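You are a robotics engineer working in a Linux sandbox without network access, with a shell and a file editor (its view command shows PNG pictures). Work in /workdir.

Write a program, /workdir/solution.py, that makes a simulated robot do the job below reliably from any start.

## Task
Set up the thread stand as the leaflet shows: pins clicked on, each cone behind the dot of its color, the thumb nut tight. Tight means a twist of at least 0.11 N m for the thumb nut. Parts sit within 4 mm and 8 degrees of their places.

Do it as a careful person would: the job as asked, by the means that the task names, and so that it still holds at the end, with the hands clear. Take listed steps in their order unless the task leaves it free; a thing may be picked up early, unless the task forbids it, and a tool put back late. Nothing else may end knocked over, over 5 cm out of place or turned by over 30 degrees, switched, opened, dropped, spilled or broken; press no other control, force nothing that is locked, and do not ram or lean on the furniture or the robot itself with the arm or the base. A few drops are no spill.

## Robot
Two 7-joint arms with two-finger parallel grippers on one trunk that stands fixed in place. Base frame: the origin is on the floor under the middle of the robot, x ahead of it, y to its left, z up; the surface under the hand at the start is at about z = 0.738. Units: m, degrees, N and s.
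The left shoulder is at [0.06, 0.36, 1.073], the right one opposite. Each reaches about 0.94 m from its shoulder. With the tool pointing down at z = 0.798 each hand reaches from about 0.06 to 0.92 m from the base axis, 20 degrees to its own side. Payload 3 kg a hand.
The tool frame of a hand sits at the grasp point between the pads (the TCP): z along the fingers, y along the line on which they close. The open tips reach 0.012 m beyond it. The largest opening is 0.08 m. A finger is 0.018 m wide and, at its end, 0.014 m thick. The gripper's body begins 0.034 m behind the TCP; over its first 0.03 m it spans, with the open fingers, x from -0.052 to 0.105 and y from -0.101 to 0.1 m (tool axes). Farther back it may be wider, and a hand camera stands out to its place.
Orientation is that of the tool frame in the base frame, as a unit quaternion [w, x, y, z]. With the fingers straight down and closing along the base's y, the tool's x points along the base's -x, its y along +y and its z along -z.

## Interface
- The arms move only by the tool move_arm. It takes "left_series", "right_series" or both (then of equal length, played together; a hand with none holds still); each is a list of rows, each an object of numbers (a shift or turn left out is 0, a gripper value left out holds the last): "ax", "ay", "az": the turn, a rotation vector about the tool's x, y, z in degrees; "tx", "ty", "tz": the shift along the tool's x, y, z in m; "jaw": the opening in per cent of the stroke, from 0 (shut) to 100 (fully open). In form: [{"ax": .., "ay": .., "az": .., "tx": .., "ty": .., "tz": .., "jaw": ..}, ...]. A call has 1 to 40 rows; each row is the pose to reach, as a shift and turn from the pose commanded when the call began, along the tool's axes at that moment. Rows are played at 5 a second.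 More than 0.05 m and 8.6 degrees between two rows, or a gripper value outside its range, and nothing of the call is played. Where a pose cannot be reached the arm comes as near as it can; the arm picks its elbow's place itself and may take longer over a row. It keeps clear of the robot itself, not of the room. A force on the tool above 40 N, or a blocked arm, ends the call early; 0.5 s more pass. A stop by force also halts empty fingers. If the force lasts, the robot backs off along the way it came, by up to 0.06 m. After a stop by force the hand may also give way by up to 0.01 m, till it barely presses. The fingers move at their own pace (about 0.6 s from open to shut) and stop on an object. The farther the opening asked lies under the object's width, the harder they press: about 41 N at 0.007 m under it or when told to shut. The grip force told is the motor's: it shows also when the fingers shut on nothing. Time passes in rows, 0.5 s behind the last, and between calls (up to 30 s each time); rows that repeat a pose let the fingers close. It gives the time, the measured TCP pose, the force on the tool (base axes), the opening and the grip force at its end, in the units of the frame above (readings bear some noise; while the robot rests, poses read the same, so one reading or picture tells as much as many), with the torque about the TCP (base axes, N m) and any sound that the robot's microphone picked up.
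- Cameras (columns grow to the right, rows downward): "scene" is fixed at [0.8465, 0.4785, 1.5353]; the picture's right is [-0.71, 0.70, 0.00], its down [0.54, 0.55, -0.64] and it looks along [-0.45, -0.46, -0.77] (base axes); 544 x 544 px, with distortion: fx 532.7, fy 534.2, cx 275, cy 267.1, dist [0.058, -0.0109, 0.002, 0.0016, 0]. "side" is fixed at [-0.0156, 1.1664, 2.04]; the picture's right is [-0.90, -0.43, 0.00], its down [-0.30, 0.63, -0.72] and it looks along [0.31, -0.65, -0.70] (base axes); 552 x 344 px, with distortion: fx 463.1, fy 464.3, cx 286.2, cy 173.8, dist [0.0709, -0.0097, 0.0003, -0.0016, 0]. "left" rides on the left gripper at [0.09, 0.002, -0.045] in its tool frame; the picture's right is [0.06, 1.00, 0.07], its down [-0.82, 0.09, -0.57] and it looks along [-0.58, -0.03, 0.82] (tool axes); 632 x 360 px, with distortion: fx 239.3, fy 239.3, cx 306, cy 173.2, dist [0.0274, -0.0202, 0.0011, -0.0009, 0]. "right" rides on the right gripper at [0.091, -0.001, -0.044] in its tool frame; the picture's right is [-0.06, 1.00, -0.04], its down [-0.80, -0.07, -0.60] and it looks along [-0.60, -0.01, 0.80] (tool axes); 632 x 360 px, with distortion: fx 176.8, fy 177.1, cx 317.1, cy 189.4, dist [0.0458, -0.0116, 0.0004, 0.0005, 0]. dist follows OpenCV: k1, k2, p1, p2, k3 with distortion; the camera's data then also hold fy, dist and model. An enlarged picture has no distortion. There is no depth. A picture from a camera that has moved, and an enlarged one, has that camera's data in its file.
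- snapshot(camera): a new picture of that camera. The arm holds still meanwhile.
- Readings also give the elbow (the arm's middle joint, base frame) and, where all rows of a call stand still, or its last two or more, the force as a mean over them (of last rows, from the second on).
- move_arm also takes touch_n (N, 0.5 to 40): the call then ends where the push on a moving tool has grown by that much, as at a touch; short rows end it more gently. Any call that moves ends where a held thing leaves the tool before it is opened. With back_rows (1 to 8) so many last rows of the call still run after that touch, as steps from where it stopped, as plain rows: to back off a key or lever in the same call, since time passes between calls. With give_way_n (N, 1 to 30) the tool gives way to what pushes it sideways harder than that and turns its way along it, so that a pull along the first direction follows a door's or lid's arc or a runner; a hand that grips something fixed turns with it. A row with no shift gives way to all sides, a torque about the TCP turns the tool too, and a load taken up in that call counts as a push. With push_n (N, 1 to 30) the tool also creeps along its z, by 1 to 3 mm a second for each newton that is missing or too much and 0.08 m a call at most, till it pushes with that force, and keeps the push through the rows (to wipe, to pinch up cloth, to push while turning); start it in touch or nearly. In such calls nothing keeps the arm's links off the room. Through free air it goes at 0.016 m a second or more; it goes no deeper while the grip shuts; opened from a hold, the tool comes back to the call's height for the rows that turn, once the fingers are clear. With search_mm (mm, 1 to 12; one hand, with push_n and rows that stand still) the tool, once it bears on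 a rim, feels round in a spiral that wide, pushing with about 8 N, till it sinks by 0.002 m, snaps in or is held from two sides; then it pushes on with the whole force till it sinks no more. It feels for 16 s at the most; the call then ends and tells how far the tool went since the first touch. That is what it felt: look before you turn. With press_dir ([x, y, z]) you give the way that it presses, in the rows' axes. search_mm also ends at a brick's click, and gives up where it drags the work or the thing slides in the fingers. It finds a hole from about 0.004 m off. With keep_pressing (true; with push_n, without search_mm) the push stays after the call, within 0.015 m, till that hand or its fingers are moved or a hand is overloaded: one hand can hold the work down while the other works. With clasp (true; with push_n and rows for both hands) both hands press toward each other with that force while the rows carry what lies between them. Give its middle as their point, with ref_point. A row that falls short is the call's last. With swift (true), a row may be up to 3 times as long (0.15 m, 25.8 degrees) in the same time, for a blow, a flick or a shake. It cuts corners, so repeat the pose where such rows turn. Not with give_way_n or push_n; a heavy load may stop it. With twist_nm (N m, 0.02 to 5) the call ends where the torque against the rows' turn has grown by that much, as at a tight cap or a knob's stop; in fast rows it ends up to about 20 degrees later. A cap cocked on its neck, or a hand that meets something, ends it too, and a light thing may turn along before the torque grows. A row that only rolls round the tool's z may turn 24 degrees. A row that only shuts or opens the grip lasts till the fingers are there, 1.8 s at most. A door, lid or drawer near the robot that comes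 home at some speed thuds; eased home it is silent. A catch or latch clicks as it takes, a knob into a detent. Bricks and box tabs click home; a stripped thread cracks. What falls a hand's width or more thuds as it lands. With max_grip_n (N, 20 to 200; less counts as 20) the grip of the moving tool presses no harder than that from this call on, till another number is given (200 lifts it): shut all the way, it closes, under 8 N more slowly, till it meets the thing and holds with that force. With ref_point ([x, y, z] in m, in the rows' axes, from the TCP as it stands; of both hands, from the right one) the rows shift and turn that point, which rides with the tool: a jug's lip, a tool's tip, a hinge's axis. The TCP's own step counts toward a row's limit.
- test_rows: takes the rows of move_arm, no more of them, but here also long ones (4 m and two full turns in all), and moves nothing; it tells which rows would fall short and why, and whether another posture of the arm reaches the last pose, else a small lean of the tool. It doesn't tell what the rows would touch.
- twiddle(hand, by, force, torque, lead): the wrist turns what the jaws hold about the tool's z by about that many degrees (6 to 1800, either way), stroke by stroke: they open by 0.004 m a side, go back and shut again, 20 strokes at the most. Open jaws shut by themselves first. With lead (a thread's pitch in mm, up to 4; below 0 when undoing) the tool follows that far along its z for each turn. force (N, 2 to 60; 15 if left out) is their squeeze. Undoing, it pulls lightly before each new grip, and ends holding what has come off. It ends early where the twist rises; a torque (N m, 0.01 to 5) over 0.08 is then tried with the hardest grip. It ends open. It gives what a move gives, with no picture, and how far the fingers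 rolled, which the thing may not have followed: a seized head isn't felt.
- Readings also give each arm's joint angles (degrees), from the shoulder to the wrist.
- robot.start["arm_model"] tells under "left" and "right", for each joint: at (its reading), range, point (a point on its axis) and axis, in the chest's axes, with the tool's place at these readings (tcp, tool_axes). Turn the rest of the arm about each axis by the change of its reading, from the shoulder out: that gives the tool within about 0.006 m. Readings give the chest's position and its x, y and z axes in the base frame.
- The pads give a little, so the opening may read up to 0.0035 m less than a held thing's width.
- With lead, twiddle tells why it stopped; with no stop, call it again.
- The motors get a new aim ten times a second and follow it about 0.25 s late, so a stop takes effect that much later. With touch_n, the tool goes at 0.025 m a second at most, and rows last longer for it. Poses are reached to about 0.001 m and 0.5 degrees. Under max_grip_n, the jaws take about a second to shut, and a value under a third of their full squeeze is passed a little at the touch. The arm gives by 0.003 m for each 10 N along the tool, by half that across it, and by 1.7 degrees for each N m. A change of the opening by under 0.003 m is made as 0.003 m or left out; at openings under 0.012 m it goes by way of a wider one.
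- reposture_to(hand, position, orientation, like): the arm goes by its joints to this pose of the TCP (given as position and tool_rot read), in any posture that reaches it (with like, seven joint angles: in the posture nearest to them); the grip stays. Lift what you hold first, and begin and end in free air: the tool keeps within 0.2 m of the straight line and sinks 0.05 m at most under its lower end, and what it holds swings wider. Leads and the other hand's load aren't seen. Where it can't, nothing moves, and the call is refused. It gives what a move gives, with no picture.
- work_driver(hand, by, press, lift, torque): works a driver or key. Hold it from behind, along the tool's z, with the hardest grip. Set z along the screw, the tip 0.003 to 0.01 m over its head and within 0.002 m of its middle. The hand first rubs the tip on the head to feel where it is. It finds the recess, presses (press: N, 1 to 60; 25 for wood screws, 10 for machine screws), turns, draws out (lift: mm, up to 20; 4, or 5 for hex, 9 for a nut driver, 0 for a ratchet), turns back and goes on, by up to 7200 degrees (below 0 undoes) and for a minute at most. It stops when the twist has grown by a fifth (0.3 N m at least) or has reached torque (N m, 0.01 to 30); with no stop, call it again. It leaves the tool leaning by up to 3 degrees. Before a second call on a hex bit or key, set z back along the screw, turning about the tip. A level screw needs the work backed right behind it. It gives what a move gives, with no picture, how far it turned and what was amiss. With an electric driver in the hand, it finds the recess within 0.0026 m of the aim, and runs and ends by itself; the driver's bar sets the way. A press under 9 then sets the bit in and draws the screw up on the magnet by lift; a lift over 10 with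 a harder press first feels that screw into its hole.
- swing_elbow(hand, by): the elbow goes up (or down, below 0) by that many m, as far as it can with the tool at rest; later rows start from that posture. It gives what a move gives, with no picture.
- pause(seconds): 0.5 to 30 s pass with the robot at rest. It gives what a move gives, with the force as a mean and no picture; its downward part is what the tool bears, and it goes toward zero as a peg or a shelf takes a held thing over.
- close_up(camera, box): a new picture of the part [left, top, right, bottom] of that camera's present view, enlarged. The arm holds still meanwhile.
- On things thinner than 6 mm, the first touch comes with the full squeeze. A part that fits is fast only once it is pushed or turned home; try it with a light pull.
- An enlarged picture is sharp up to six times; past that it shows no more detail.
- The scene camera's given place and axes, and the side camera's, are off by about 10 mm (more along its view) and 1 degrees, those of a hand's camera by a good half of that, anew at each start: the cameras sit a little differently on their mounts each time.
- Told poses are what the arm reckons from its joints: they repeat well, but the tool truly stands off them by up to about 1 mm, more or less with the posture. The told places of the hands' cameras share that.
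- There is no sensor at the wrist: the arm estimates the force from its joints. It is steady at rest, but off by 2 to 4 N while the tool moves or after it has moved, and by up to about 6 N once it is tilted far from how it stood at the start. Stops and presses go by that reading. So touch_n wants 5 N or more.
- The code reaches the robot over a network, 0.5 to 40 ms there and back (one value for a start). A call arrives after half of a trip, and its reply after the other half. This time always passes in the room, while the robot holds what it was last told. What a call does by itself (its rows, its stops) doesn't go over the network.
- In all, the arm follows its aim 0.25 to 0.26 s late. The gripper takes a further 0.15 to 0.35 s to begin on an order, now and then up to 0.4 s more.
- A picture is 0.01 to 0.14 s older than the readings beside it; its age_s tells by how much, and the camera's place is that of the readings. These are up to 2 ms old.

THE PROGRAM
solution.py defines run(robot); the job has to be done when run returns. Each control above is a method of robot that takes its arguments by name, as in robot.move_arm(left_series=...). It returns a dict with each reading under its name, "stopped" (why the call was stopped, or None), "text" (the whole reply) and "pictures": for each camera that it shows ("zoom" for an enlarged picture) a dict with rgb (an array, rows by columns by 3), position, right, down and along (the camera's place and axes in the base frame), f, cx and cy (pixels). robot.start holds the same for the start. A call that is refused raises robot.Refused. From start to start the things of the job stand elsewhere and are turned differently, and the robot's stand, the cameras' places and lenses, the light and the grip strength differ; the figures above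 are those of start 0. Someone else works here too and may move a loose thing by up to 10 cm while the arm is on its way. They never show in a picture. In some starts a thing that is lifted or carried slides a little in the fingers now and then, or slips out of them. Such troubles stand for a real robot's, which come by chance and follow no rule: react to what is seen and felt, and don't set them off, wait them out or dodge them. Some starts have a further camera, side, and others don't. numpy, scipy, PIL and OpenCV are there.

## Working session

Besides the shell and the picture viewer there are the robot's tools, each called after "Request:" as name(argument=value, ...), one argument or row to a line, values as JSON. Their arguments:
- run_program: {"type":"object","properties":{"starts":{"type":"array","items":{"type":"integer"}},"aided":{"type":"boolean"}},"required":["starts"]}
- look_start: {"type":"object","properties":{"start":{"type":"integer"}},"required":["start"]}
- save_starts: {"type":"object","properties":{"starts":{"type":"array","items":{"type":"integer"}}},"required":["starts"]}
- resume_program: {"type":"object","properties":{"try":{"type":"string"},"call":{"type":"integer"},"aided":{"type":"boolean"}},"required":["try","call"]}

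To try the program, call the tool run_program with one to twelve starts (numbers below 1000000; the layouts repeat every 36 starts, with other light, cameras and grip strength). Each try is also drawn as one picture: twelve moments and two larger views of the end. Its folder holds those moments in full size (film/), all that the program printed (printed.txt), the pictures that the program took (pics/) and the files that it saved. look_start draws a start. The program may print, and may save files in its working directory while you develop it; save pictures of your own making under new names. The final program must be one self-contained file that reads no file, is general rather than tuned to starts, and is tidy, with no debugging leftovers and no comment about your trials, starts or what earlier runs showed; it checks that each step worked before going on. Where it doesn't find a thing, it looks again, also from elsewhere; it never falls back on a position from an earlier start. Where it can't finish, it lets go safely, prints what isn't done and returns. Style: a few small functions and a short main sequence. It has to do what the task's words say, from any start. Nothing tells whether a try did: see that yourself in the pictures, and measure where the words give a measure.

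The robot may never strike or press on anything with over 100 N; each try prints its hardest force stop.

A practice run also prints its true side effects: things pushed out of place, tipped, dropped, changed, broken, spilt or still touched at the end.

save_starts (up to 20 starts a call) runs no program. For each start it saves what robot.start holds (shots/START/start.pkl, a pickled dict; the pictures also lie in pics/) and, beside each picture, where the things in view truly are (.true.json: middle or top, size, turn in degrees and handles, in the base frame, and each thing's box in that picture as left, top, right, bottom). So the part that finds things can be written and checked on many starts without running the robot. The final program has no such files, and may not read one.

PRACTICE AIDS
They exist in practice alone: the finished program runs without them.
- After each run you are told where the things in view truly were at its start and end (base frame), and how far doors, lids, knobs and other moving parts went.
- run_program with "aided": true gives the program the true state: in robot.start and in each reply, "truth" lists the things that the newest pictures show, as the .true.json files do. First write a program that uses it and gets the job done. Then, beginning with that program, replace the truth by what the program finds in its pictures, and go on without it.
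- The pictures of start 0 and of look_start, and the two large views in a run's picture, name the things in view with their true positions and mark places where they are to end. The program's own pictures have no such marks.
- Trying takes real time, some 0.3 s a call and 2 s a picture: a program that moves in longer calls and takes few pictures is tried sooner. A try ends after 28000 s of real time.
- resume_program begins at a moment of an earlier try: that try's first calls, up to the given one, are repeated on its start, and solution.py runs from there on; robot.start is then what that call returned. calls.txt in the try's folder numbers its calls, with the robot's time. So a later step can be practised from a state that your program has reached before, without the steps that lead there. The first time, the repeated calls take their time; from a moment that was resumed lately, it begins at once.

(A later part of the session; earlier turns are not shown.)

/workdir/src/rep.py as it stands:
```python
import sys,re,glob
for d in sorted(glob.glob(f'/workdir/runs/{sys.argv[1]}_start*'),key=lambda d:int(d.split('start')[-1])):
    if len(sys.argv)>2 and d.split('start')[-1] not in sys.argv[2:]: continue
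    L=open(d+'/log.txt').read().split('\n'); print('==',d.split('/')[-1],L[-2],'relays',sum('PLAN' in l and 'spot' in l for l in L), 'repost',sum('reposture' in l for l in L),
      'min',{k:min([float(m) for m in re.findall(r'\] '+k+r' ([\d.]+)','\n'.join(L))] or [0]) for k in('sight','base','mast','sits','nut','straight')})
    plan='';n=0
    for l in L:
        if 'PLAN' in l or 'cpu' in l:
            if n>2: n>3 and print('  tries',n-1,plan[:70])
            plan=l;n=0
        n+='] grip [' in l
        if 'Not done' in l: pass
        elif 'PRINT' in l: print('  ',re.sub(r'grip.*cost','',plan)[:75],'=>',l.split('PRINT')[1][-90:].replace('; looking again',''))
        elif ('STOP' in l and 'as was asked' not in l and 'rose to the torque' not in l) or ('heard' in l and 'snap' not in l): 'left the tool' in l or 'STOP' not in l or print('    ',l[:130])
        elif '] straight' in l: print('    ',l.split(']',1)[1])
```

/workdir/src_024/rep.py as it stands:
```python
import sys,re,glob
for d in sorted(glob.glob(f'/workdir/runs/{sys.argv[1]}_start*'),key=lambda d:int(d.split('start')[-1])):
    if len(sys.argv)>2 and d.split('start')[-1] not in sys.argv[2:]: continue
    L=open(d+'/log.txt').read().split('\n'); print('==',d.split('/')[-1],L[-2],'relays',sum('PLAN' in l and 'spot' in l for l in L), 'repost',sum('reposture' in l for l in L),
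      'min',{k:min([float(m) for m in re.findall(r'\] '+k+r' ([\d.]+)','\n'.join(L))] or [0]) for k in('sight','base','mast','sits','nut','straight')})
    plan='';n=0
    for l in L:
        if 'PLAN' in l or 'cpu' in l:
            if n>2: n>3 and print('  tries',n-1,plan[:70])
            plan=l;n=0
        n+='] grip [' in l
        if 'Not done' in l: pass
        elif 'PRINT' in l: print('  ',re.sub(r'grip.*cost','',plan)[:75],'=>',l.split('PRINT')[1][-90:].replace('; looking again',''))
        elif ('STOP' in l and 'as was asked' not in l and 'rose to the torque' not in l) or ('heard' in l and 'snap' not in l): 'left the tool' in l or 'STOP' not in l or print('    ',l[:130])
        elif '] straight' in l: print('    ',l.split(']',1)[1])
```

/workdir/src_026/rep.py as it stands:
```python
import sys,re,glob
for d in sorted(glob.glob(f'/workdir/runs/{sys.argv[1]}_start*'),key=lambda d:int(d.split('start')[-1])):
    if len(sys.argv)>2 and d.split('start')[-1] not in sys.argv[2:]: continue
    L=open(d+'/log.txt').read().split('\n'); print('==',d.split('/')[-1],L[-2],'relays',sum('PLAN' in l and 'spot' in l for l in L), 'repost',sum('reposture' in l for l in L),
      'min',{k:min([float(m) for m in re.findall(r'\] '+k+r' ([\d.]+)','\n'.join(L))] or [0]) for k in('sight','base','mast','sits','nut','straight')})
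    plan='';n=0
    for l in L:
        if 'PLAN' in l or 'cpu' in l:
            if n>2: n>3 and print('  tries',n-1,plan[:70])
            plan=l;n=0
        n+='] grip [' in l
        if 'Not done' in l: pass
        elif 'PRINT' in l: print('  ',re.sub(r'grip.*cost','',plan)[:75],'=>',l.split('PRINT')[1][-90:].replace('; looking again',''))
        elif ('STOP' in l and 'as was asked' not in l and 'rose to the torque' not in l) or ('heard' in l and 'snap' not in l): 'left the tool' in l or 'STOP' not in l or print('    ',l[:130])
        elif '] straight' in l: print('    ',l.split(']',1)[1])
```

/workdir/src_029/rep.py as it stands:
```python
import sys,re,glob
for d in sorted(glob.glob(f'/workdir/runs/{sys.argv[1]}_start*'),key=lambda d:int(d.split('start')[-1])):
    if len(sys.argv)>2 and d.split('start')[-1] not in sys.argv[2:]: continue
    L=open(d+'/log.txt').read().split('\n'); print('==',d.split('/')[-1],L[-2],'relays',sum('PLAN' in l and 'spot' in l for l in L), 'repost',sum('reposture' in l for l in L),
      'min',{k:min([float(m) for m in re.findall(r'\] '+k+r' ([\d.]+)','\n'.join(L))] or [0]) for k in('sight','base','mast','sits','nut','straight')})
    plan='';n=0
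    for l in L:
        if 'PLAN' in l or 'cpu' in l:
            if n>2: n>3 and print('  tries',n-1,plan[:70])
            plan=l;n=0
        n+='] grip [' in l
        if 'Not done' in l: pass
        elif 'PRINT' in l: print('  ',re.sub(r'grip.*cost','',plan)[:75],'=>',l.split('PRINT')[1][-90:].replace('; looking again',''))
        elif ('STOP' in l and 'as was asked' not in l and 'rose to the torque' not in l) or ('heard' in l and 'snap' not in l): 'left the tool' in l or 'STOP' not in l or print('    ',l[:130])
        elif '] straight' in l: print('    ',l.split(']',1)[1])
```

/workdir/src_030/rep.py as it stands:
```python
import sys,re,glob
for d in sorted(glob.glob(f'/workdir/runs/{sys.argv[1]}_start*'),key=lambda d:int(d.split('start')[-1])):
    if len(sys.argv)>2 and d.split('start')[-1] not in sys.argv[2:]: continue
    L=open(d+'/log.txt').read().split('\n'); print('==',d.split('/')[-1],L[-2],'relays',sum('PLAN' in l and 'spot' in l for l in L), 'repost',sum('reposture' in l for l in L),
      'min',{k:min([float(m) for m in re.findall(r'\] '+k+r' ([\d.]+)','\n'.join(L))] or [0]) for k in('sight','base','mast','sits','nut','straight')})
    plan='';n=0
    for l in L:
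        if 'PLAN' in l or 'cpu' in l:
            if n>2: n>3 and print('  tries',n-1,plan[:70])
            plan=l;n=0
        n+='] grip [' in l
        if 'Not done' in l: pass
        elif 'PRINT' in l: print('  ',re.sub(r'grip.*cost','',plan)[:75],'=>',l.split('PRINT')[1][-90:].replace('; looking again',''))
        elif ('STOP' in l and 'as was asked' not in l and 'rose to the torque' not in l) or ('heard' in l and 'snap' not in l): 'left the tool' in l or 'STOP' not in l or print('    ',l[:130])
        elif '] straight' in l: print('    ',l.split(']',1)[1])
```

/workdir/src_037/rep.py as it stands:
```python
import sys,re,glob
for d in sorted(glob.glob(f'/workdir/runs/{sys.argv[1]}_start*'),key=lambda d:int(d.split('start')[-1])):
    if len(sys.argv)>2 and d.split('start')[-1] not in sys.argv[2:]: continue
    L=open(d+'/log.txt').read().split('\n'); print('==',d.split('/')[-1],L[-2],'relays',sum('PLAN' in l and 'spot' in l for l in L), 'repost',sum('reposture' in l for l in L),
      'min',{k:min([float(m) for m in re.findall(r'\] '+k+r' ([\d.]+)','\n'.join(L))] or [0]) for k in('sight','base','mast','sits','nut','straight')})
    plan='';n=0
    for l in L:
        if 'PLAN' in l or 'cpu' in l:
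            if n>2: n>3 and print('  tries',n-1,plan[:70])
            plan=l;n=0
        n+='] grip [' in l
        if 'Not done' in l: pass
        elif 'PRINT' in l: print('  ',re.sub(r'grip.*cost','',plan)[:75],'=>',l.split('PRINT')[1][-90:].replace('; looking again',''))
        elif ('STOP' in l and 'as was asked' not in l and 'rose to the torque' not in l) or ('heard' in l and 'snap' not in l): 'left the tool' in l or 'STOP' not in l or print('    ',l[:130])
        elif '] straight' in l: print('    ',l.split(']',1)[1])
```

Request:
run_program(
  starts=[735905,302430,876128,424041,939130,815579,873864,770221,626330,35283,550336,916421],
)

```text
start 735905: the program ran to its end; ended at 1168 s after 631 calls; force stops 0; side effects: none; picture: runs/037_start735905/film.png
truly, at the start (base frame, m): thread stand base middle [0.64, -0.056, 0.768], turned -131.0 degrees; cone holder middle [0.451, -0.149, 0.767], turned -116.0 degrees; red thread cone middle [0.722, 0.112, 0.786], turned -151.0 degrees; cone holder middle [0.364, -0.128, 0.767], turned -83.0 degrees; blue thread cone middle [0.824, 0.06, 0.786], turned 24.0 degrees; cone holder middle [0.426, -0.287, 0.767], turned 165.0 degrees; yellow thread cone middle [0.785, 0.222, 0.786], turned -106.0 degrees; cone holder middle [0.336, -0.222, 0.767], turned 18.0 degrees; black thread cone middle [0.845, 0.172, 0.786], turned -18.0 degrees; lower mast middle [0.593, -0.305, 0.804], turned -131.0 degrees; upper mast middle [0.541, -0.365, 0.812], turned -131.0 degrees; thread guide bar middle [0.739, -0.141, 0.761], turned -131.0 degrees; spool pin middle [0.668, 0.153, 0.757], turned 21.0 degrees; spool pin middle [0.585, 0.04, 0.757], turned -19.0 degrees; spool pin middle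 [0.508, -0.018, 0.757], turned 144.0 degrees; spool pin middle [0.451, -0.093, 0.757], turned -106.0 degrees
truly, at the end (base frame, m): thread stand base middle [0.641, -0.056, 0.768], turned -131.0 degrees; cone holder middle [0.648, -0.02, 0.798], turned 80.0 degrees; red thread cone middle [0.689, 0.031, 0.821], turned 165.0 degrees; cone holder middle [0.691, 0.031, 0.798], turned 135.0 degrees; blue thread cone middle [0.649, -0.02, 0.821], turned -36.0 degrees; cone holder middle [0.563, -0.119, 0.798], turned 165.0 degrees; yellow thread cone middle [0.606, -0.069, 0.821], turned 88.0 degrees; cone holder middle [0.605, -0.069, 0.798], turned 46.0 degrees; black thread cone middle [0.563, -0.119, 0.821], turned -3.0 degrees; lower mast middle [0.674, -0.085, 0.823], turned -135.0 degrees; upper mast middle [0.674, -0.085, 0.921], turned 139.0 degrees; thread guide bar middle [0.674, -0.084, 0.968], turned -133.0 degrees; spool pin middle [0.605, -0.069, 0.806], turned -56.0 degrees; spool pin middle [0.691, 0.031, 0.806], turned -59.0 degrees; spool pin middle [0.563, -0.119, 0.806], turned -71.0 degrees; spool pin middle [0.648, -0.019, 0.806], turned 109.0 degrees

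start 302430: the program ran to its end; ended at 1145 s after 601 calls; force stops 0; side effects: none; picture: runs/037_start302430/film.png
truly, at the start (base frame, m): thread stand base middle [0.71, 0.074, 0.764], turned -126.0 degrees; cone holder middle [0.616, -0.1, 0.763], turned -117.0 degrees; red thread cone middle [0.818, 0.253, 0.782], turned -86.0 degrees; cone holder middle [0.528, -0.228, 0.763], turned -55.0 degrees; blue thread cone middle [0.895, 0.303, 0.782], turned -66.0 degrees; cone holder middle [0.379, -0.027, 0.763], turned -151.0 degrees; yellow thread cone middle [0.888, 0.225, 0.782], turned 83.0 degrees; cone holder middle [0.449, 0.017, 0.763], turned 98.0 degrees; black thread cone middle [0.845, 0.349, 0.782], turned -23.0 degrees; lower mast middle [0.638, -0.157, 0.8], turned 144.0 degrees; upper mast middle [0.584, -0.216, 0.808], turned 128.0 degrees; thread guide bar middle [0.782, 0.009, 0.757], turned -119.0 degrees; spool pin middle [0.732, 0.302, 0.753], turned -20.0 degrees; spool pin middle [0.605, 0.201, 0.784], turned -74.0 degrees; spool pin middle [0.593, 0.151, 0.753], turned -49.0 degrees; spool pin middle [0.518, 0.117, 0.784], turned 48.0 degrees
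truly, at the end (base frame, m): thread stand base middle [0.71, 0.074, 0.764], turned -126.0 degrees; cone holder middle [0.715, 0.111, 0.794], turned 33.0 degrees; red thread cone middle [0.754, 0.164, 0.818], turned -160.0 degrees; cone holder middle [0.754, 0.165, 0.794], turned -99.0 degrees; blue thread cone middle [0.715, 0.111, 0.817], turned -126.0 degrees; cone holder middle [0.638, 0.004, 0.794], turned 90.0 degrees; yellow thread cone middle [0.677, 0.057, 0.817], turned -7.0 degrees; cone holder middle [0.676, 0.057, 0.794], turned -112.0 degrees; black thread cone middle [0.638, 0.004, 0.817], turned -98.0 degrees; lower mast middle [0.746, 0.048, 0.819], turned 53.0 degrees; upper mast middle [0.746, 0.048, 0.917], turned -124.0 degrees; thread guide bar middle [0.746, 0.048, 0.964], turned -128.0 degrees; spool pin middle [0.754, 0.164, 0.802], turned 88.0 degrees; spool pin middle [0.638, 0.004, 0.802], turned 45.0 degrees; spool pin middle [0.715, 0.111, 0.802], turned 114.0 degrees; spool pin middle [0.677, 0.058, 0.802], turned 167.0 degrees

start 876128: the program ran to its end; ended at 1340 s after 741 calls; force stops 0; side effects: none; picture: runs/037_start876128/film.png
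truly, at the start (base frame, m): thread stand base middle [0.647, 0.015, 0.765], turned -134.0 degrees; cone holder middle [0.433, -0.016, 0.764], turned -167.0 degrees; red thread cone middle [0.806, 0.218, 0.783], turned 64.0 degrees; cone holder middle [0.417, -0.163, 0.764], turned 34.0 degrees; blue thread cone middle [0.897, 0.259, 0.783], turned 108.0 degrees; cone holder middle [0.498, -0.107, 0.764], turned 125.0 degrees; yellow thread cone middle [0.829, 0.304, 0.783], turned 60.0 degrees; cone holder middle [0.499, -0.211, 0.764], turned -138.0 degrees; black thread cone middle [0.903, 0.145, 0.783], turned -130.0 degrees; lower mast middle [0.638, -0.219, 0.801], turned -133.0 degrees; upper mast middle [0.583, -0.277, 0.809], turned 142.0 degrees; thread guide bar middle [0.789, -0.069, 0.758], turned -138.0 degrees; spool pin middle [0.734, 0.22, 0.754], turned -54.0 degrees; spool pin middle [0.609, 0.134, 0.785], turned -70.0 degrees; spool pin middle [0.575, 0.101, 0.785], turned -103.0 degrees; spool pin middle [0.507, 0.046, 0.785], turned -108.0 degrees
truly, at the end (base frame, m): thread stand base middle [0.648, 0.015, 0.765], turned -134.0 degrees; cone holder middle [0.611, 0.003, 0.795], turned -160.0 degrees; red thread cone middle [0.701, 0.098, 0.818], turned 154.0 degrees; cone holder middle [0.702, 0.099, 0.795], turned 64.0 degrees; blue thread cone middle [0.657, 0.051, 0.819], turned 17.0 degrees; cone holder middle [0.566, -0.045, 0.795], turned 125.0 degrees; yellow thread cone middle [0.611, 0.004, 0.818], turned 77.0 degrees; cone holder middle [0.658, 0.051, 0.795], turned -154.0 degrees; black thread cone middle [0.566, -0.044, 0.819], turned -87.0 degrees; lower mast middle [0.679, -0.016, 0.82], turned -133.0 degrees; upper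 mast middle [0.679, -0.016, 0.918], turned -130.0 degrees; thread guide bar middle [0.679, -0.016, 0.965], turned -135.0 degrees; spool pin middle [0.703, 0.099, 0.803], turned 103.0 degrees; spool pin middle [0.612, 0.003, 0.803], turned 92.0 degrees; spool pin middle [0.657, 0.051, 0.803], turned 92.0 degrees; spool pin middle [0.566, -0.044, 0.803], turned 102.0 degrees
the left hand was stopped on its way, or lost its load; looking again
the left hand was stopped on its way, or lost its load; looking again

start 424041: the program ran to its end; ended at 1160 s after 610 calls; force stops 0; side effects: none; picture: runs/037_start424041/film.png
truly, at the start (base frame, m): thread stand base middle [0.655, 0.043, 0.773], turned -123.0 degrees; cone holder middle [0.475, -0.193, 0.772], turned -51.0 degrees; red thread cone middle [0.746, 0.26, 0.791], turned -10.0 degrees; cone holder middle [0.343, -0.135, 0.772], turned 35.0 degrees; blue thread cone middle [0.827, 0.202, 0.791], turned 55.0 degrees; cone holder middle [0.648, -0.148, 0.772], turned -169.0 degrees; yellow thread cone middle [0.865, 0.308, 0.791], turned 79.0 degrees; cone holder middle [0.511, -0.246, 0.772], turned 47.0 degrees; black thread cone middle [0.783, 0.362, 0.791], turned -166.0 degrees; lower mast middle [0.635, -0.193, 0.809], turned 153.0 degrees; upper mast middle [0.587, -0.258, 0.816], turned 44.0 degrees; thread guide bar middle [0.76, -0.023, 0.766], turned 51.0 degrees; spool pin middle [0.646, 0.206, 0.793], turned -106.0 degrees; spool pin middle [0.573, 0.149, 0.793], turned -46.0 degrees; spool pin middle [0.538, 0.056, 0.762], turned 4.0 degrees; spool pin middle [0.507, 0.015, 0.762], turned -16.0 degrees
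truly, at the end (base frame, m): thread stand base middle [0.655, 0.043, 0.773], turned -123.0 degrees; cone holder middle [0.622, 0.025, 0.802], turned 98.0 degrees; red thread cone middle [0.693, 0.135, 0.826], turned -25.0 degrees; cone holder middle [0.693, 0.136, 0.802], turned -97.0 degrees; blue thread cone middle [0.658, 0.081, 0.826], turned -95.0 degrees; cone holder middle [0.658, 0.081, 0.803], turned -4.0 degrees; yellow thread cone middle [0.622, 0.026, 0.826], turned 166.0 degrees; cone holder middle [0.585, -0.03, 0.803], turned -88.0 degrees; black thread cone middle [0.585, -0.031, 0.826], turned -151.0 degrees; lower mast middle [0.692, 0.019, 0.828], turned -125.0 degrees; upper mast middle [0.692, 0.019, 0.925], turned -121.0 degrees; thread guide bar middle [0.692, 0.019, 0.973], turned 55.0 degrees; spool pin middle [0.622, 0.026, 0.811], turned 12.0 degrees; spool pin middle [0.585, -0.03, 0.811], turned 148.0 degrees; spool pin middle [0.658, 0.081, 0.811], turned -49.0 degrees; spool pin middle [0.694, 0.136, 0.811], turned 102.0 degrees

start 939130: the program ran to its end; ended at 1118 s after 597 calls; force stops 0; side effects: none; picture: runs/037_start939130/film.png
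truly, at the start (base frame, m): thread stand base middle [0.681, -0.002, 0.763], turned -142.0 degrees; cone holder middle [0.418, -0.159, 0.762], turned 66.0 degrees; red thread cone middle [0.913, 0.213, 0.781], turned 131.0 degrees; cone holder middle [0.365, -0.109, 0.762], turned -169.0 degrees; blue thread cone middle [0.789, 0.174, 0.781], turned 137.0 degrees; cone holder middle [0.497, -0.265, 0.762], turned -24.0 degrees; yellow thread cone middle [0.761, 0.306, 0.781], turned -176.0 degrees; cone holder middle [0.635, -0.189, 0.762], turned -141.0 degrees; black thread cone middle [0.879, 0.153, 0.781], turned -117.0 degrees; lower mast middle [0.581, -0.307, 0.799], turned 42.0 degrees; upper mast middle [0.63, -0.244, 0.807], turned 61.0 degrees; thread guide bar middle [0.761, -0.065, 0.756], turned 43.0 degrees; spool pin middle [0.667, 0.205, 0.752], turned 131.0 degrees; spool pin middle [0.62, 0.109, 0.752], turned -87.0 degrees; spool pin middle [0.563, 0.044, 0.783], turned -5.0 degrees; spool pin middle [0.484, -0.053, 0.752], turned 62.0 degrees
truly, at the end (base frame, m): thread stand base middle [0.681, -0.002, 0.763], turned -142.0 degrees; cone holder middle [0.591, -0.049, 0.793], turned 37.0 degrees; red thread cone middle [0.748, 0.073, 0.817], turned 26.0 degrees; cone holder middle [0.695, 0.032, 0.793], turned 26.0 degrees; blue thread cone middle [0.695, 0.033, 0.816], turned -178.0 degrees; cone holder middle [0.643, -0.008, 0.793], turned -116.0 degrees; yellow thread cone middle [0.642, -0.008, 0.816], turned -146.0 degrees; cone holder middle [0.748, 0.073, 0.793], turned -7.0 degrees; black thread cone middle [0.592, -0.049, 0.816], turned -116.0 degrees; lower mast middle [0.708, -0.037, 0.818], turned 36.0 degrees; upper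 mast middle [0.708, -0.037, 0.916], turned -51.0 degrees; thread guide bar middle [0.708, -0.037, 0.963], turned 36.0 degrees; spool pin middle [0.696, 0.032, 0.801], turned 97.0 degrees; spool pin middle [0.748, 0.072, 0.801], turned 97.0 degrees; spool pin middle [0.644, -0.008, 0.801], turned 127.0 degrees; spool pin middle [0.592, -0.049, 0.801], turned 113.0 degrees

start 815579: the program ran to its end; ended at 1217 s after 655 calls; force stops 0; side effects: none; picture: runs/037_start815579/film.png
truly, at the start (base frame, m): thread stand base middle [0.68, 0.03, 0.765], turned -136.0 degrees; cone holder middle [0.427, -0.164, 0.764], turned 171.0 degrees; red thread cone middle [0.927, 0.211, 0.784], turned 47.0 degrees; cone holder middle [0.53, 0.042, 0.764], turned -49.0 degrees; blue thread cone middle [0.833, 0.183, 0.784], turned 72.0 degrees; cone holder middle [0.506, -0.273, 0.764], turned -52.0 degrees; yellow thread cone middle [0.85, 0.275, 0.784], turned 40.0 degrees; cone holder middle [0.5, -0.088, 0.764], turned 75.0 degrees; black thread cone middle [0.866, 0.099, 0.784], turned 176.0 degrees; lower mast middle [0.609, -0.209, 0.801], turned -129.0 degrees; upper mast middle [0.549, -0.262, 0.809], turned -58.0 degrees; thread guide bar middle [0.77, -0.061, 0.758], turned 44.0 degrees; spool pin middle [0.683, 0.219, 0.785], turned -69.0 degrees; spool pin middle [0.646, 0.125, 0.785], turned 159.0 degrees; spool pin middle [0.587, 0.117, 0.785], turned -37.0 degrees; spool pin middle [0.49, 0.011, 0.754], turned -15.0 degrees
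truly, at the end (base frame, m): thread stand base middle [0.68, 0.03, 0.765], turned -136.0 degrees; cone holder middle [0.691, 0.066, 0.795], turned -113.0 degrees; red thread cone middle [0.738, 0.111, 0.819], turned -43.0 degrees; cone holder middle [0.598, -0.027, 0.796], turned 116.0 degrees; blue thread cone middle [0.691, 0.066, 0.819], turned 58.0 degrees; cone holder middle [0.738, 0.112, 0.795], turned -81.0 degrees; yellow thread cone middle [0.645, 0.021, 0.819], turned -20.0 degrees; cone holder middle [0.644, 0.02, 0.796], turned -150.0 degrees; black thread cone middle [0.599, -0.027, 0.819], turned -154.0 degrees; lower mast middle [0.711, -0.002, 0.82], turned -45.0 degrees; upper mast middle [0.711, -0.002, 0.918], turned 137.0 degrees; thread guide bar middle [0.711, -0.002, 0.965], turned 43.0 degrees; spool pin middle [0.644, 0.019, 0.804], turned -143.0 degrees; spool pin middle [0.598, -0.027, 0.804], turned 98.0 degrees; spool pin middle [0.692, 0.066, 0.804], turned -145.0 degrees; spool pin middle [0.738, 0.111, 0.803], turned 119.0 degrees
the cone has been moved; looking again

start 873864: the program ran to its end; ended at 1098 s after 579 calls; force stops 0; side effects: none; picture: runs/037_start873864/film.png
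truly, at the start (base frame, m): thread stand base middle [0.617, 0.052, 0.773], turned -89.0 degrees; cone holder middle [0.741, -0.309, 0.772], turned -81.0 degrees; red thread cone middle [0.532, 0.325, 0.792], turned -141.0 degrees; cone holder middle [0.534, -0.288, 0.772], turned 102.0 degrees; blue thread cone middle [0.678, 0.26, 0.792], turned 96.0 degrees; cone holder middle [0.605, -0.216, 0.772], turned 141.0 degrees; yellow thread cone middle [0.583, 0.225, 0.792], turned 132.0 degrees; cone holder middle [0.679, -0.277, 0.772], turned 2.0 degrees; black thread cone middle [0.609, 0.333, 0.792], turned -83.0 degrees; lower mast middle [0.745, -0.182, 0.809], turned -89.0 degrees; upper mast middle [0.746, -0.262, 0.817], turned -89.0 degrees; thread guide bar middle [0.742, 0.055, 0.766], turned 82.0 degrees; spool pin middle [0.488, 0.147, 0.763], turned 57.0 degrees; spool pin middle [0.489, 0.059, 0.793], turned 150.0 degrees; spool pin middle [0.49, -0.024, 0.793], turned 128.0 degrees; spool pin middle [0.516, -0.092, 0.793], turned 74.0 degrees
truly, at the end (base frame, m): thread stand base middle [0.617, 0.052, 0.773], turned -89.0 degrees; cone holder middle [0.597, 0.151, 0.804], turned -53.0 degrees; red thread cone middle [0.596, 0.15, 0.827], turned 114.0 degrees; cone holder middle [0.599, 0.019, 0.804], turned -76.0 degrees; blue thread cone middle [0.598, 0.084, 0.827], turned 21.0 degrees; cone holder middle [0.601, -0.047, 0.803], turned -158.0 degrees; yellow thread cone middle [0.599, 0.02, 0.827], turned 58.0 degrees; cone holder middle [0.598, 0.084, 0.804], turned 13.0 degrees; black thread cone middle [0.601, -0.046, 0.827], turned 112.0 degrees; lower mast middle [0.661, 0.053, 0.828], turned -91.0 degrees; upper mast middle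 [0.661, 0.053, 0.926], turned -90.0 degrees; thread guide bar middle [0.661, 0.053, 0.973], turned 89.0 degrees; spool pin middle [0.597, 0.151, 0.812], turned 16.0 degrees; spool pin middle [0.6, 0.019, 0.812], turned 1.0 degrees; spool pin middle [0.601, -0.047, 0.812], turned 54.0 degrees; spool pin middle [0.599, 0.084, 0.812], turned -150.0 degrees

start 770221: the program ran to its end; ended at 1214 s after 679 calls; force stops 0; side effects: none; picture: runs/037_start770221/film.png
truly, at the start (base frame, m): thread stand base middle [0.443, 0.07, 0.765], turned -80.0 degrees; cone holder middle [0.511, -0.112, 0.764], turned 28.0 degrees; red thread cone middle [0.322, 0.344, 0.784], turned -137.0 degrees; cone holder middle [0.324, -0.273, 0.764], turned 88.0 degrees; blue thread cone middle [0.444, 0.325, 0.784], turned 139.0 degrees; cone holder middle [0.29, -0.088, 0.764], turned -91.0 degrees; yellow thread cone middle [0.39, 0.27, 0.784], turned -20.0 degrees; cone holder middle [0.377, -0.274, 0.764], turned 124.0 degrees; black thread cone middle [0.382, 0.401, 0.784], turned 86.0 degrees; lower mast middle [0.568, -0.213, 0.801], turned 14.0 degrees; upper mast middle [0.561, -0.134, 0.809], turned -175.0 degrees; thread guide bar middle [0.545, 0.102, 0.758], turned -72.0 degrees; spool pin middle [0.292, 0.267, 0.754], turned 140.0 degrees; spool pin middle [0.316, 0.088, 0.785], turned 131.0 degrees; spool pin middle [0.277, 0.038, 0.785], turned -128.0 degrees; spool pin middle [0.294, -0.014, 0.785], turned -156.0 degrees
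truly, at the end (base frame, m): thread stand base middle [0.443, 0.07, 0.765], turned -80.0 degrees; cone holder middle [0.432, 0.034, 0.795], turned -32.0 degrees; red thread cone middle [0.409, 0.164, 0.819], turned 133.0 degrees; cone holder middle [0.42, 0.098, 0.795], turned -47.0 degrees; blue thread cone middle [0.42, 0.098, 0.819], turned 94.0 degrees; cone holder middle [0.442, -0.03, 0.795], turned -76.0 degrees; yellow thread cone middle [0.432, 0.034, 0.819], turned -31.0 degrees; cone holder middle [0.409, 0.164, 0.795], turned -86.0 degrees; black thread cone middle [0.442, -0.029, 0.819], turned 27.0 degrees; lower mast middle [0.487, 0.077, 0.82], turned 9.0 degrees; upper mast middle [0.487, 0.077, 0.918], turned -169.0 degrees; thread guide bar middle [0.487, 0.077, 0.965], turned 98.0 degrees; spool pin middle [0.409, 0.164, 0.803], turned 8.0 degrees; spool pin middle [0.42, 0.099, 0.803], turned 115.0 degrees; spool pin middle [0.443, -0.031, 0.803], turned 168.0 degrees; spool pin middle [0.432, 0.034, 0.803], turned -157.0 degrees
the right hand was stopped on its way, or lost its load; looking again

start 626330: the program ran to its end; ended at 1193 s after 660 calls; force stops 0; side effects: none; picture: runs/037_start626330/film.png
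truly, at the start (base frame, m): thread stand base middle [0.691, 0.023, 0.773], turned -134.0 degrees; cone holder middle [0.422, -0.183, 0.772], turned 60.0 degrees; red thread cone middle [0.876, 0.234, 0.791], turned -69.0 degrees; cone holder middle [0.599, -0.342, 0.772], turned -32.0 degrees; blue thread cone middle [0.842, 0.316, 0.791], turned 55.0 degrees; cone holder middle [0.534, -0.294, 0.772], turned -84.0 degrees; yellow thread cone middle [0.884, 0.165, 0.791], turned 66.0 degrees; cone holder middle [0.46, -0.133, 0.772], turned 61.0 degrees; black thread cone middle [0.792, 0.189, 0.791], turned 11.0 degrees; lower mast middle [0.6, -0.293, 0.809], turned -136.0 degrees; upper mast middle [0.649, -0.23, 0.817], turned 52.0 degrees; thread guide bar middle [0.773, -0.036, 0.763], turned 42.0 degrees; spool pin middle [0.659, 0.182, 0.762], turned 173.0 degrees; spool pin middle [0.593, 0.107, 0.793], turned 91.0 degrees; spool pin middle [0.576, 0.043, 0.793], turned -102.0 degrees; spool pin middle [0.493, -0.033, 0.762], turned 152.0 degrees
truly, at the end (base frame, m): thread stand base middle [0.691, 0.023, 0.773], turned -134.0 degrees; cone holder middle [0.702, 0.059, 0.803], turned -165.0 degrees; red thread cone middle [0.748, 0.107, 0.827], turned -9.0 degrees; cone holder middle [0.747, 0.106, 0.803], turned -106.0 degrees; blue thread cone middle [0.702, 0.06, 0.827], turned -5.0 degrees; cone holder middle [0.655, 0.011, 0.803], turned -37.0 degrees; yellow thread cone middle [0.655, 0.01, 0.827], turned -24.0 degrees; cone holder middle [0.609, -0.037, 0.803], turned -28.0 degrees; black thread cone middle [0.609, -0.037, 0.827], turned 163.0 degrees; lower mast middle [0.723, -0.008, 0.828], turned -44.0 degrees; upper mast middle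 [0.723, -0.008, 0.926], turned -40.0 degrees; thread guide bar middle [0.723, -0.008, 0.973], turned -135.0 degrees; spool pin middle [0.747, 0.107, 0.811], turned 151.0 degrees; spool pin middle [0.656, 0.011, 0.812], turned -61.0 degrees; spool pin middle [0.61, -0.037, 0.812], turned 121.0 degrees; spool pin middle [0.701, 0.059, 0.811], turned -56.0 degrees
the holder has been moved; looking again

start 35283: the program ran to its end; ended at 1278 s after 701 calls; force stops 0; side effects: none; picture: runs/037_start35283/film.png
truly, at the start (base frame, m): thread stand base middle [0.655, -0.004, 0.768], turned -136.0 degrees; cone holder middle [0.676, -0.159, 0.767], turned -173.0 degrees; red thread cone middle [0.944, 0.258, 0.786], turned -117.0 degrees; cone holder middle [0.42, -0.054, 0.767], turned -79.0 degrees; blue thread cone middle [0.862, 0.312, 0.786], turned 162.0 degrees; cone holder middle [0.466, -0.155, 0.767], turned -119.0 degrees; yellow thread cone middle [0.9, 0.127, 0.786], turned 178.0 degrees; cone holder middle [0.542, -0.31, 0.764], turned -123.0 degrees; black thread cone middle [0.849, 0.19, 0.786], turned 82.0 degrees; lower mast middle [0.559, -0.236, 0.804], turned 134.0 degrees; upper mast middle [0.619, -0.184, 0.812], turned -39.0 degrees; thread guide bar middle [0.776, -0.036, 0.761], turned 50.0 degrees; spool pin middle [0.684, 0.216, 0.788], turned -38.0 degrees; spool pin middle [0.627, 0.18, 0.788], turned 96.0 degrees; spool pin middle [0.586, 0.103, 0.788], turned 136.0 degrees; spool pin middle [0.477, 0.002, 0.757], turned 16.0 degrees
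truly, at the end (base frame, m): thread stand base middle [0.655, -0.004, 0.768], turned -136.0 degrees; cone holder middle [0.572, -0.061, 0.798], turned 22.0 degrees; red thread cone middle [0.712, 0.076, 0.822], turned 137.0 degrees; cone holder middle [0.666, 0.031, 0.798], turned 101.0 degrees; blue thread cone middle [0.666, 0.03, 0.822], turned 147.0 degrees; cone holder middle [0.619, -0.015, 0.798], turned 60.0 degrees; yellow thread cone middle [0.618, -0.016, 0.822], turned 88.0 degrees; cone holder middle [0.713, 0.077, 0.798], turned -169.0 degrees; black thread cone middle [0.572, -0.062, 0.822], turned 96.0 degrees; lower mast middle [0.686, -0.036, 0.823], turned -139.0 degrees; upper mast middle [0.686, -0.036, 0.921], turned -137.0 degrees; thread guide bar middle [0.686, -0.036, 0.968], turned 42.0 degrees; spool pin middle [0.619, -0.015, 0.806], turned -84.0 degrees; spool pin middle [0.666, 0.032, 0.807], turned -113.0 degrees; spool pin middle [0.713, 0.078, 0.806], turned -27.0 degrees; spool pin middle [0.572, -0.061, 0.806], turned 118.0 degrees
the stand has been moved; looking again

start 550336: the program ran to its end; ended at 915 s after 636 calls; force stops 3, the hardest at 49 N; side effects: none; picture: runs/037_start550336/film.png
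truly, at the start (base frame, m): thread stand base middle [0.707, 0.031, 0.763], turned -130.0 degrees; cone holder middle [0.481, -0.251, 0.762], turned -20.0 degrees; red thread cone middle [0.939, 0.212, 0.781], turned 21.0 degrees; cone holder middle [0.473, -0.171, 0.762], turned 161.0 degrees; blue thread cone middle [0.902, 0.147, 0.781], turned -16.0 degrees; cone holder middle [0.543, -0.097, 0.762], turned -59.0 degrees; yellow thread cone middle [0.845, 0.296, 0.781], turned -114.0 degrees; cone holder middle [0.673, -0.273, 0.759], turned 24.0 degrees; black thread cone middle [0.822, 0.219, 0.781], turned 64.0 degrees; lower mast middle [0.577, -0.288, 0.799], turned 139.0 degrees; upper mast middle [0.633, -0.231, 0.806], turned 55.0 degrees; thread guide bar middle [0.801, -0.097, 0.753], turned 32.0 degrees; spool pin middle [0.716, 0.196, 0.752], turned 41.0 degrees; spool pin middle [0.659, 0.138, 0.752], turned 22.0 degrees; spool pin middle [0.606, 0.09, 0.752], turned -82.0 degrees; spool pin middle [0.546, 0.034, 0.752], turned 171.0 degrees
truly, at the end (base frame, m): thread stand base middle [0.707, 0.031, 0.763], turned -130.0 degrees; cone holder middle [0.481, -0.251, 0.762], turned -20.0 degrees; red thread cone middle [0.939, 0.212, 0.781], turned 21.0 degrees; cone holder middle [0.473, -0.171, 0.762], turned 161.0 degrees; blue thread cone middle [0.902, 0.147, 0.781], turned -16.0 degrees; cone holder middle [0.543, -0.097, 0.762], turned -59.0 degrees; yellow thread cone middle [0.845, 0.296, 0.781], turned -114.0 degrees; cone holder middle [0.673, -0.273, 0.759], turned 24.0 degrees; black thread cone middle [0.822, 0.219, 0.781], turned 64.0 degrees; lower mast middle [0.577, -0.288, 0.799], turned 139.0 degrees; upper mast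 middle [0.633, -0.231, 0.806], turned 55.0 degrees; thread guide bar middle [0.801, -0.097, 0.753], turned 32.0 degrees; spool pin middle [0.715, 0.067, 0.801], turned 110.0 degrees; spool pin middle [0.757, 0.119, 0.801], turned 96.0 degrees; spool pin middle [0.588, 0.093, 0.752], turned -83.0 degrees; spool pin middle [0.629, -0.032, 0.801], turned -101.0 degrees
the hand was stopped over the pin; looking again
the hand was stopped over the pin; looking again
the pin does not go on; looking again
the pin has swung in the fingers; looking again
the pin slipped out of the fingers; looking again
Giving up: too many troubles
Not done: pin not mounted
Not done: holder not mounted
Not done: holder not mounted
Not done: holder not mounted
Not done: holder not mounted
Not done: cone not mounted
Not done: cone not mounted
Not done: cone not mounted
Not done: cone not mounted
Not done: lower mast not mounted
Not done: upper mast not mounted
Not done: guide bar not mounted
Not done: thumb nut not mounted
Not done: the thumb nut is not tight

start 916421: the program ran to its end; ended at 1109 s after 612 calls; force stops 0; side effects: none; picture: runs/037_start916421/film.png
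truly, at the start (base frame, m): thread stand base middle [0.702, 0.133, 0.758], turned -136.0 degrees; cone holder middle [0.553, -0.164, 0.757], turned 117.0 degrees; red thread cone middle [0.8, 0.417, 0.777], turned -67.0 degrees; cone holder middle [0.47, -0.143, 0.757], turned 68.0 degrees; blue thread cone middle [0.872, 0.273, 0.777], turned -156.0 degrees; cone holder middle [0.594, -0.054, 0.757], turned -63.0 degrees; yellow thread cone middle [0.87, 0.368, 0.777], turned -118.0 degrees; cone holder middle [0.369, -0.034, 0.757], turned 67.0 degrees; black thread cone middle [0.8, 0.326, 0.777], turned 48.0 degrees; lower mast middle [0.653, -0.129, 0.794], turned 135.0 degrees; upper mast middle [0.604, -0.191, 0.802], turned 150.0 degrees; thread guide bar middle [0.794, 0.04, 0.751], turned -128.0 degrees; spool pin middle [0.708, 0.303, 0.747], turned -3.0 degrees; spool pin middle [0.639, 0.222, 0.747], turned -51.0 degrees; spool pin middle [0.578, 0.14, 0.747], turned -116.0 degrees; spool pin middle [0.533, 0.103, 0.778], turned -26.0 degrees
truly, at the end (base frame, m): thread stand base middle [0.702, 0.133, 0.758], turned -136.0 degrees; cone holder middle [0.76, 0.215, 0.788], turned -34.0 degrees; red thread cone middle [0.76, 0.215, 0.812], turned 8.0 degrees; cone holder middle [0.713, 0.169, 0.788], turned 114.0 degrees; blue thread cone middle [0.714, 0.168, 0.812], turned -141.0 degrees; cone holder middle [0.665, 0.123, 0.788], turned -138.0 degrees; yellow thread cone middle [0.666, 0.122, 0.812], turned 135.0 degrees; cone holder middle [0.619, 0.076, 0.788], turned -83.0 degrees; black thread cone middle [0.619, 0.077, 0.812], turned 48.0 degrees; lower mast middle [0.733, 0.101, 0.813], turned 130.0 degrees; upper mast middle [0.733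, 0.101, 0.911], turned -137.0 degrees; thread guide bar middle [0.733, 0.102, 0.958], turned -139.0 degrees; spool pin middle [0.761, 0.215, 0.797], turned 106.0 degrees; spool pin middle [0.666, 0.123, 0.796], turned 120.0 degrees; spool pin middle [0.713, 0.169, 0.796], turned 88.0 degrees; spool pin middle [0.619, 0.076, 0.797], turned -39.0 degrees
```

```bash
cd /workdir/src; python rep.py 037 2>&1 | tail -40; cat ../runs/037_start550336/printed.txt | cut -c1-220 | head -150
```

```text
== 037_start35283 [1278|c701|v239] cpu 174 relays 2 repost 0 min {'sight': 0.71, 'base': 0.43, 'mast': 0, 'sits': 0.76, 'nut': 0.78, 'straight': 0.71}
   [828|c511|v173] PLAN guide bar [557. 125. 753.] left lean -0  6 -> [ 0. 44. =>  the stand has been moved
      straight 0.71 [-0. 0. -2.4]
== 037_start302430 [1145|c601|v204] cpu 171 relays 2 repost 0 min {'sight': 0.6, 'base': 0.55, 'mast': 0, 'sits': 0.7, 'nut': 0.64, 'straight': 0.76}
      straight 0.76 [ 0.1 0.1 -2.2]
== 037_start424041 [1160|c610|v204] cpu 150 relays 2 repost 0 min {'sight': 0.51, 'base': 0.51, 'mast': 0, 'sits': 0.72, 'nut': 0.78, 'straight': 0.81}
      straight 0.81 [-0. 0.1 -2. ]
== 037_start550336 [915|c636|v250] cpu 179 relays 7 repost 1 min {'sight': 0.66, 'base': 0.59, 'mast': 0, 'sits': 0.75, 'nut': 0, 'straight': 0}
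     [462|c287|v106] move_arm STOP stopped in row 5 (left hand): the force on the tool passed its limit at 41 N (the readings are from 
   [432|c273|v102] PLAN pin [605. 90. 753.] left lean -97  18 -> ('spot', ([70 =>  the hand was stopped over the pin
     [560|c361|v139] move_arm STOP stopped in row 6 (left hand): the force on the tool passed its limit at 49 N (the readings are from 
   [544|c357|v138] PLAN pin [ 783. 203. 1065.] left lean -98  15 -> ('spot', ( =>  the hand was stopped over the pin
     [664|c441|v174] move_arm STOP stopped in row 3 (left hand): the force on the tool passed its limit at 42 N (the readings are from 
   [644|c433|v171] PLAN pin [ 784. 203. 1066.] left lean -98  15 -> ('spot', ( =>  the pin does not go on
  tries 6 [644|c433|v171] PLAN pin [ 784. 203. 1066.] left lean -98 grip [-3.2 -
   [776|c540|v212] PLAN pin [ 785. 205. 1064.] left lean -94  12 -> ('spot', ( =>  the pin has swung in the fingers
   [880|c619|v247] PLAN pin [ 784. 203. 1060.] left lean -48  18 -> ('spot', ( =>  the pin slipped out of the fingers
   [880|c619|v247] PLAN pin [ 784. 203. 1060.] left lean -48  18 -> ('spot', ( =>  Giving up: too many troubles
== 037_start626330 [1193|c660|v231] cpu 173 relays 1 repost 0 min {'sight': 0.02, 'base': 0.51, 'mast': 0, 'sits': 0.72, 'nut': 0.77, 'straight': 0.74}
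   [495|c318|v116] PLAN holder [ 423. -183. 771.] right lean -0  5 -> [-33 -18 =>  the holder has been moved
      straight 0.74 [ 0. -0.1 -1.4]
== 037_start735905 [1168|c631|v210] cpu 163 relays 3 repost 1 min {'sight': 0.56, 'base': 0.49, 'mast': 0, 'sits': 0.69, 'nut': 0.76, 'straight': 0.75}
      straight 0.75 [ 0. -0.1 -2.3]
== 037_start770221 [1214|c679|v238] cpu 174 relays 2 repost 0 min {'sight': 0.56, 'base': 0.37, 'mast': 0, 'sits': 0.64, 'nut': 0.71, 'straight': 0.76}
   [636|c403|v143] PLAN cone [390. 270. 781.] right lean -0  5 -> [ 33 -18 17] =>  the right hand was stopped on its way, or lost its load
      straight 0.76 [-0. 0. -2.3]
== 037_start815579 [1217|c655|v230] cpu 187 relays 1 repost 1 min {'sight': 0.03, 'base': 0.53, 'mast': 0, 'sits': 0.67, 'nut': 0.71, 'straight': 0.8}
   [616|c379|v136] PLAN cone [851. 275. 783.] left lean -0  3 -> [ 33 -18 17] =>  the cone has been moved
      straight 0.8 [ 0. -0.1 -1.8]
== 037_start873864 [1098|c579|v196] cpu 148 relays 1 repost 0 min {'sight': 0.65, 'base': 0.45, 'mast': 0, 'sits': 0.7, 'nut': 0.74, 'straight': 0.69}
      straight 0.69 [-0. -0. -2.3]
== 037_start876128 [1340|c741|v266] cpu 235 relays 1 repost 0 min {'sight': 0.63, 'base': 0.46, 'mast': 0, 'sits': 0.7, 'nut': 0.74, 'straight': 0.72}
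   [519|c331|v122] PLAN holder [ 418. -163. 763.] left lean -0  5 -> [-99 -18  =>  the left hand was stopped on its way, or lost its load
   [731|c459|v171] PLAN cone [829. 304. 783.] left lean -0  3 -> [ 33 -18 17] =>  the left hand was stopped on its way, or lost its load
      straight 0.72 [-0.1 0.2 -1.4]
== 037_start916421 [1109|c612|v210] cpu 160 relays 3 repost 0 min {'sight': 0.58, 'base': 0.53, 'mast': 0, 'sits': 0.65, 'nut': 0.63, 'straight': 0.8}
      straight 0.8 [ 0. 0.2 -2.9]
== 037_start939130 [1118|c597|v196] cpu 149 relays 1 repost 0 min {'sight': 0.58, 'base': 0.35, 'mast': 0, 'sits': 0.63, 'nut': 0.6, 'straight': 0.65}
      straight 0.65 [ 0. -0.1 -2. ]
the hand was stopped over the pin; looking again
the hand was stopped over the pin; looking again
the pin does not go on; looking again
the pin has swung in the fingers; looking again
the pin slipped out of the fingers; looking again
Giving up: too many troubles
Not done: pin not mounted
Not done: holder not mounted
Not done: holder not mounted
Not done: holder not mounted
Not done: holder not mounted
Not done: cone not mounted
Not done: cone not mounted
Not done: cone not mounted
Not done: cone not mounted
Not done: lower mast not mounted
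Not done: upper mast not mounted
Not done: guide bar not mounted
Not done: thumb nut not mounted
Not done: the thumb nut is not tight
```

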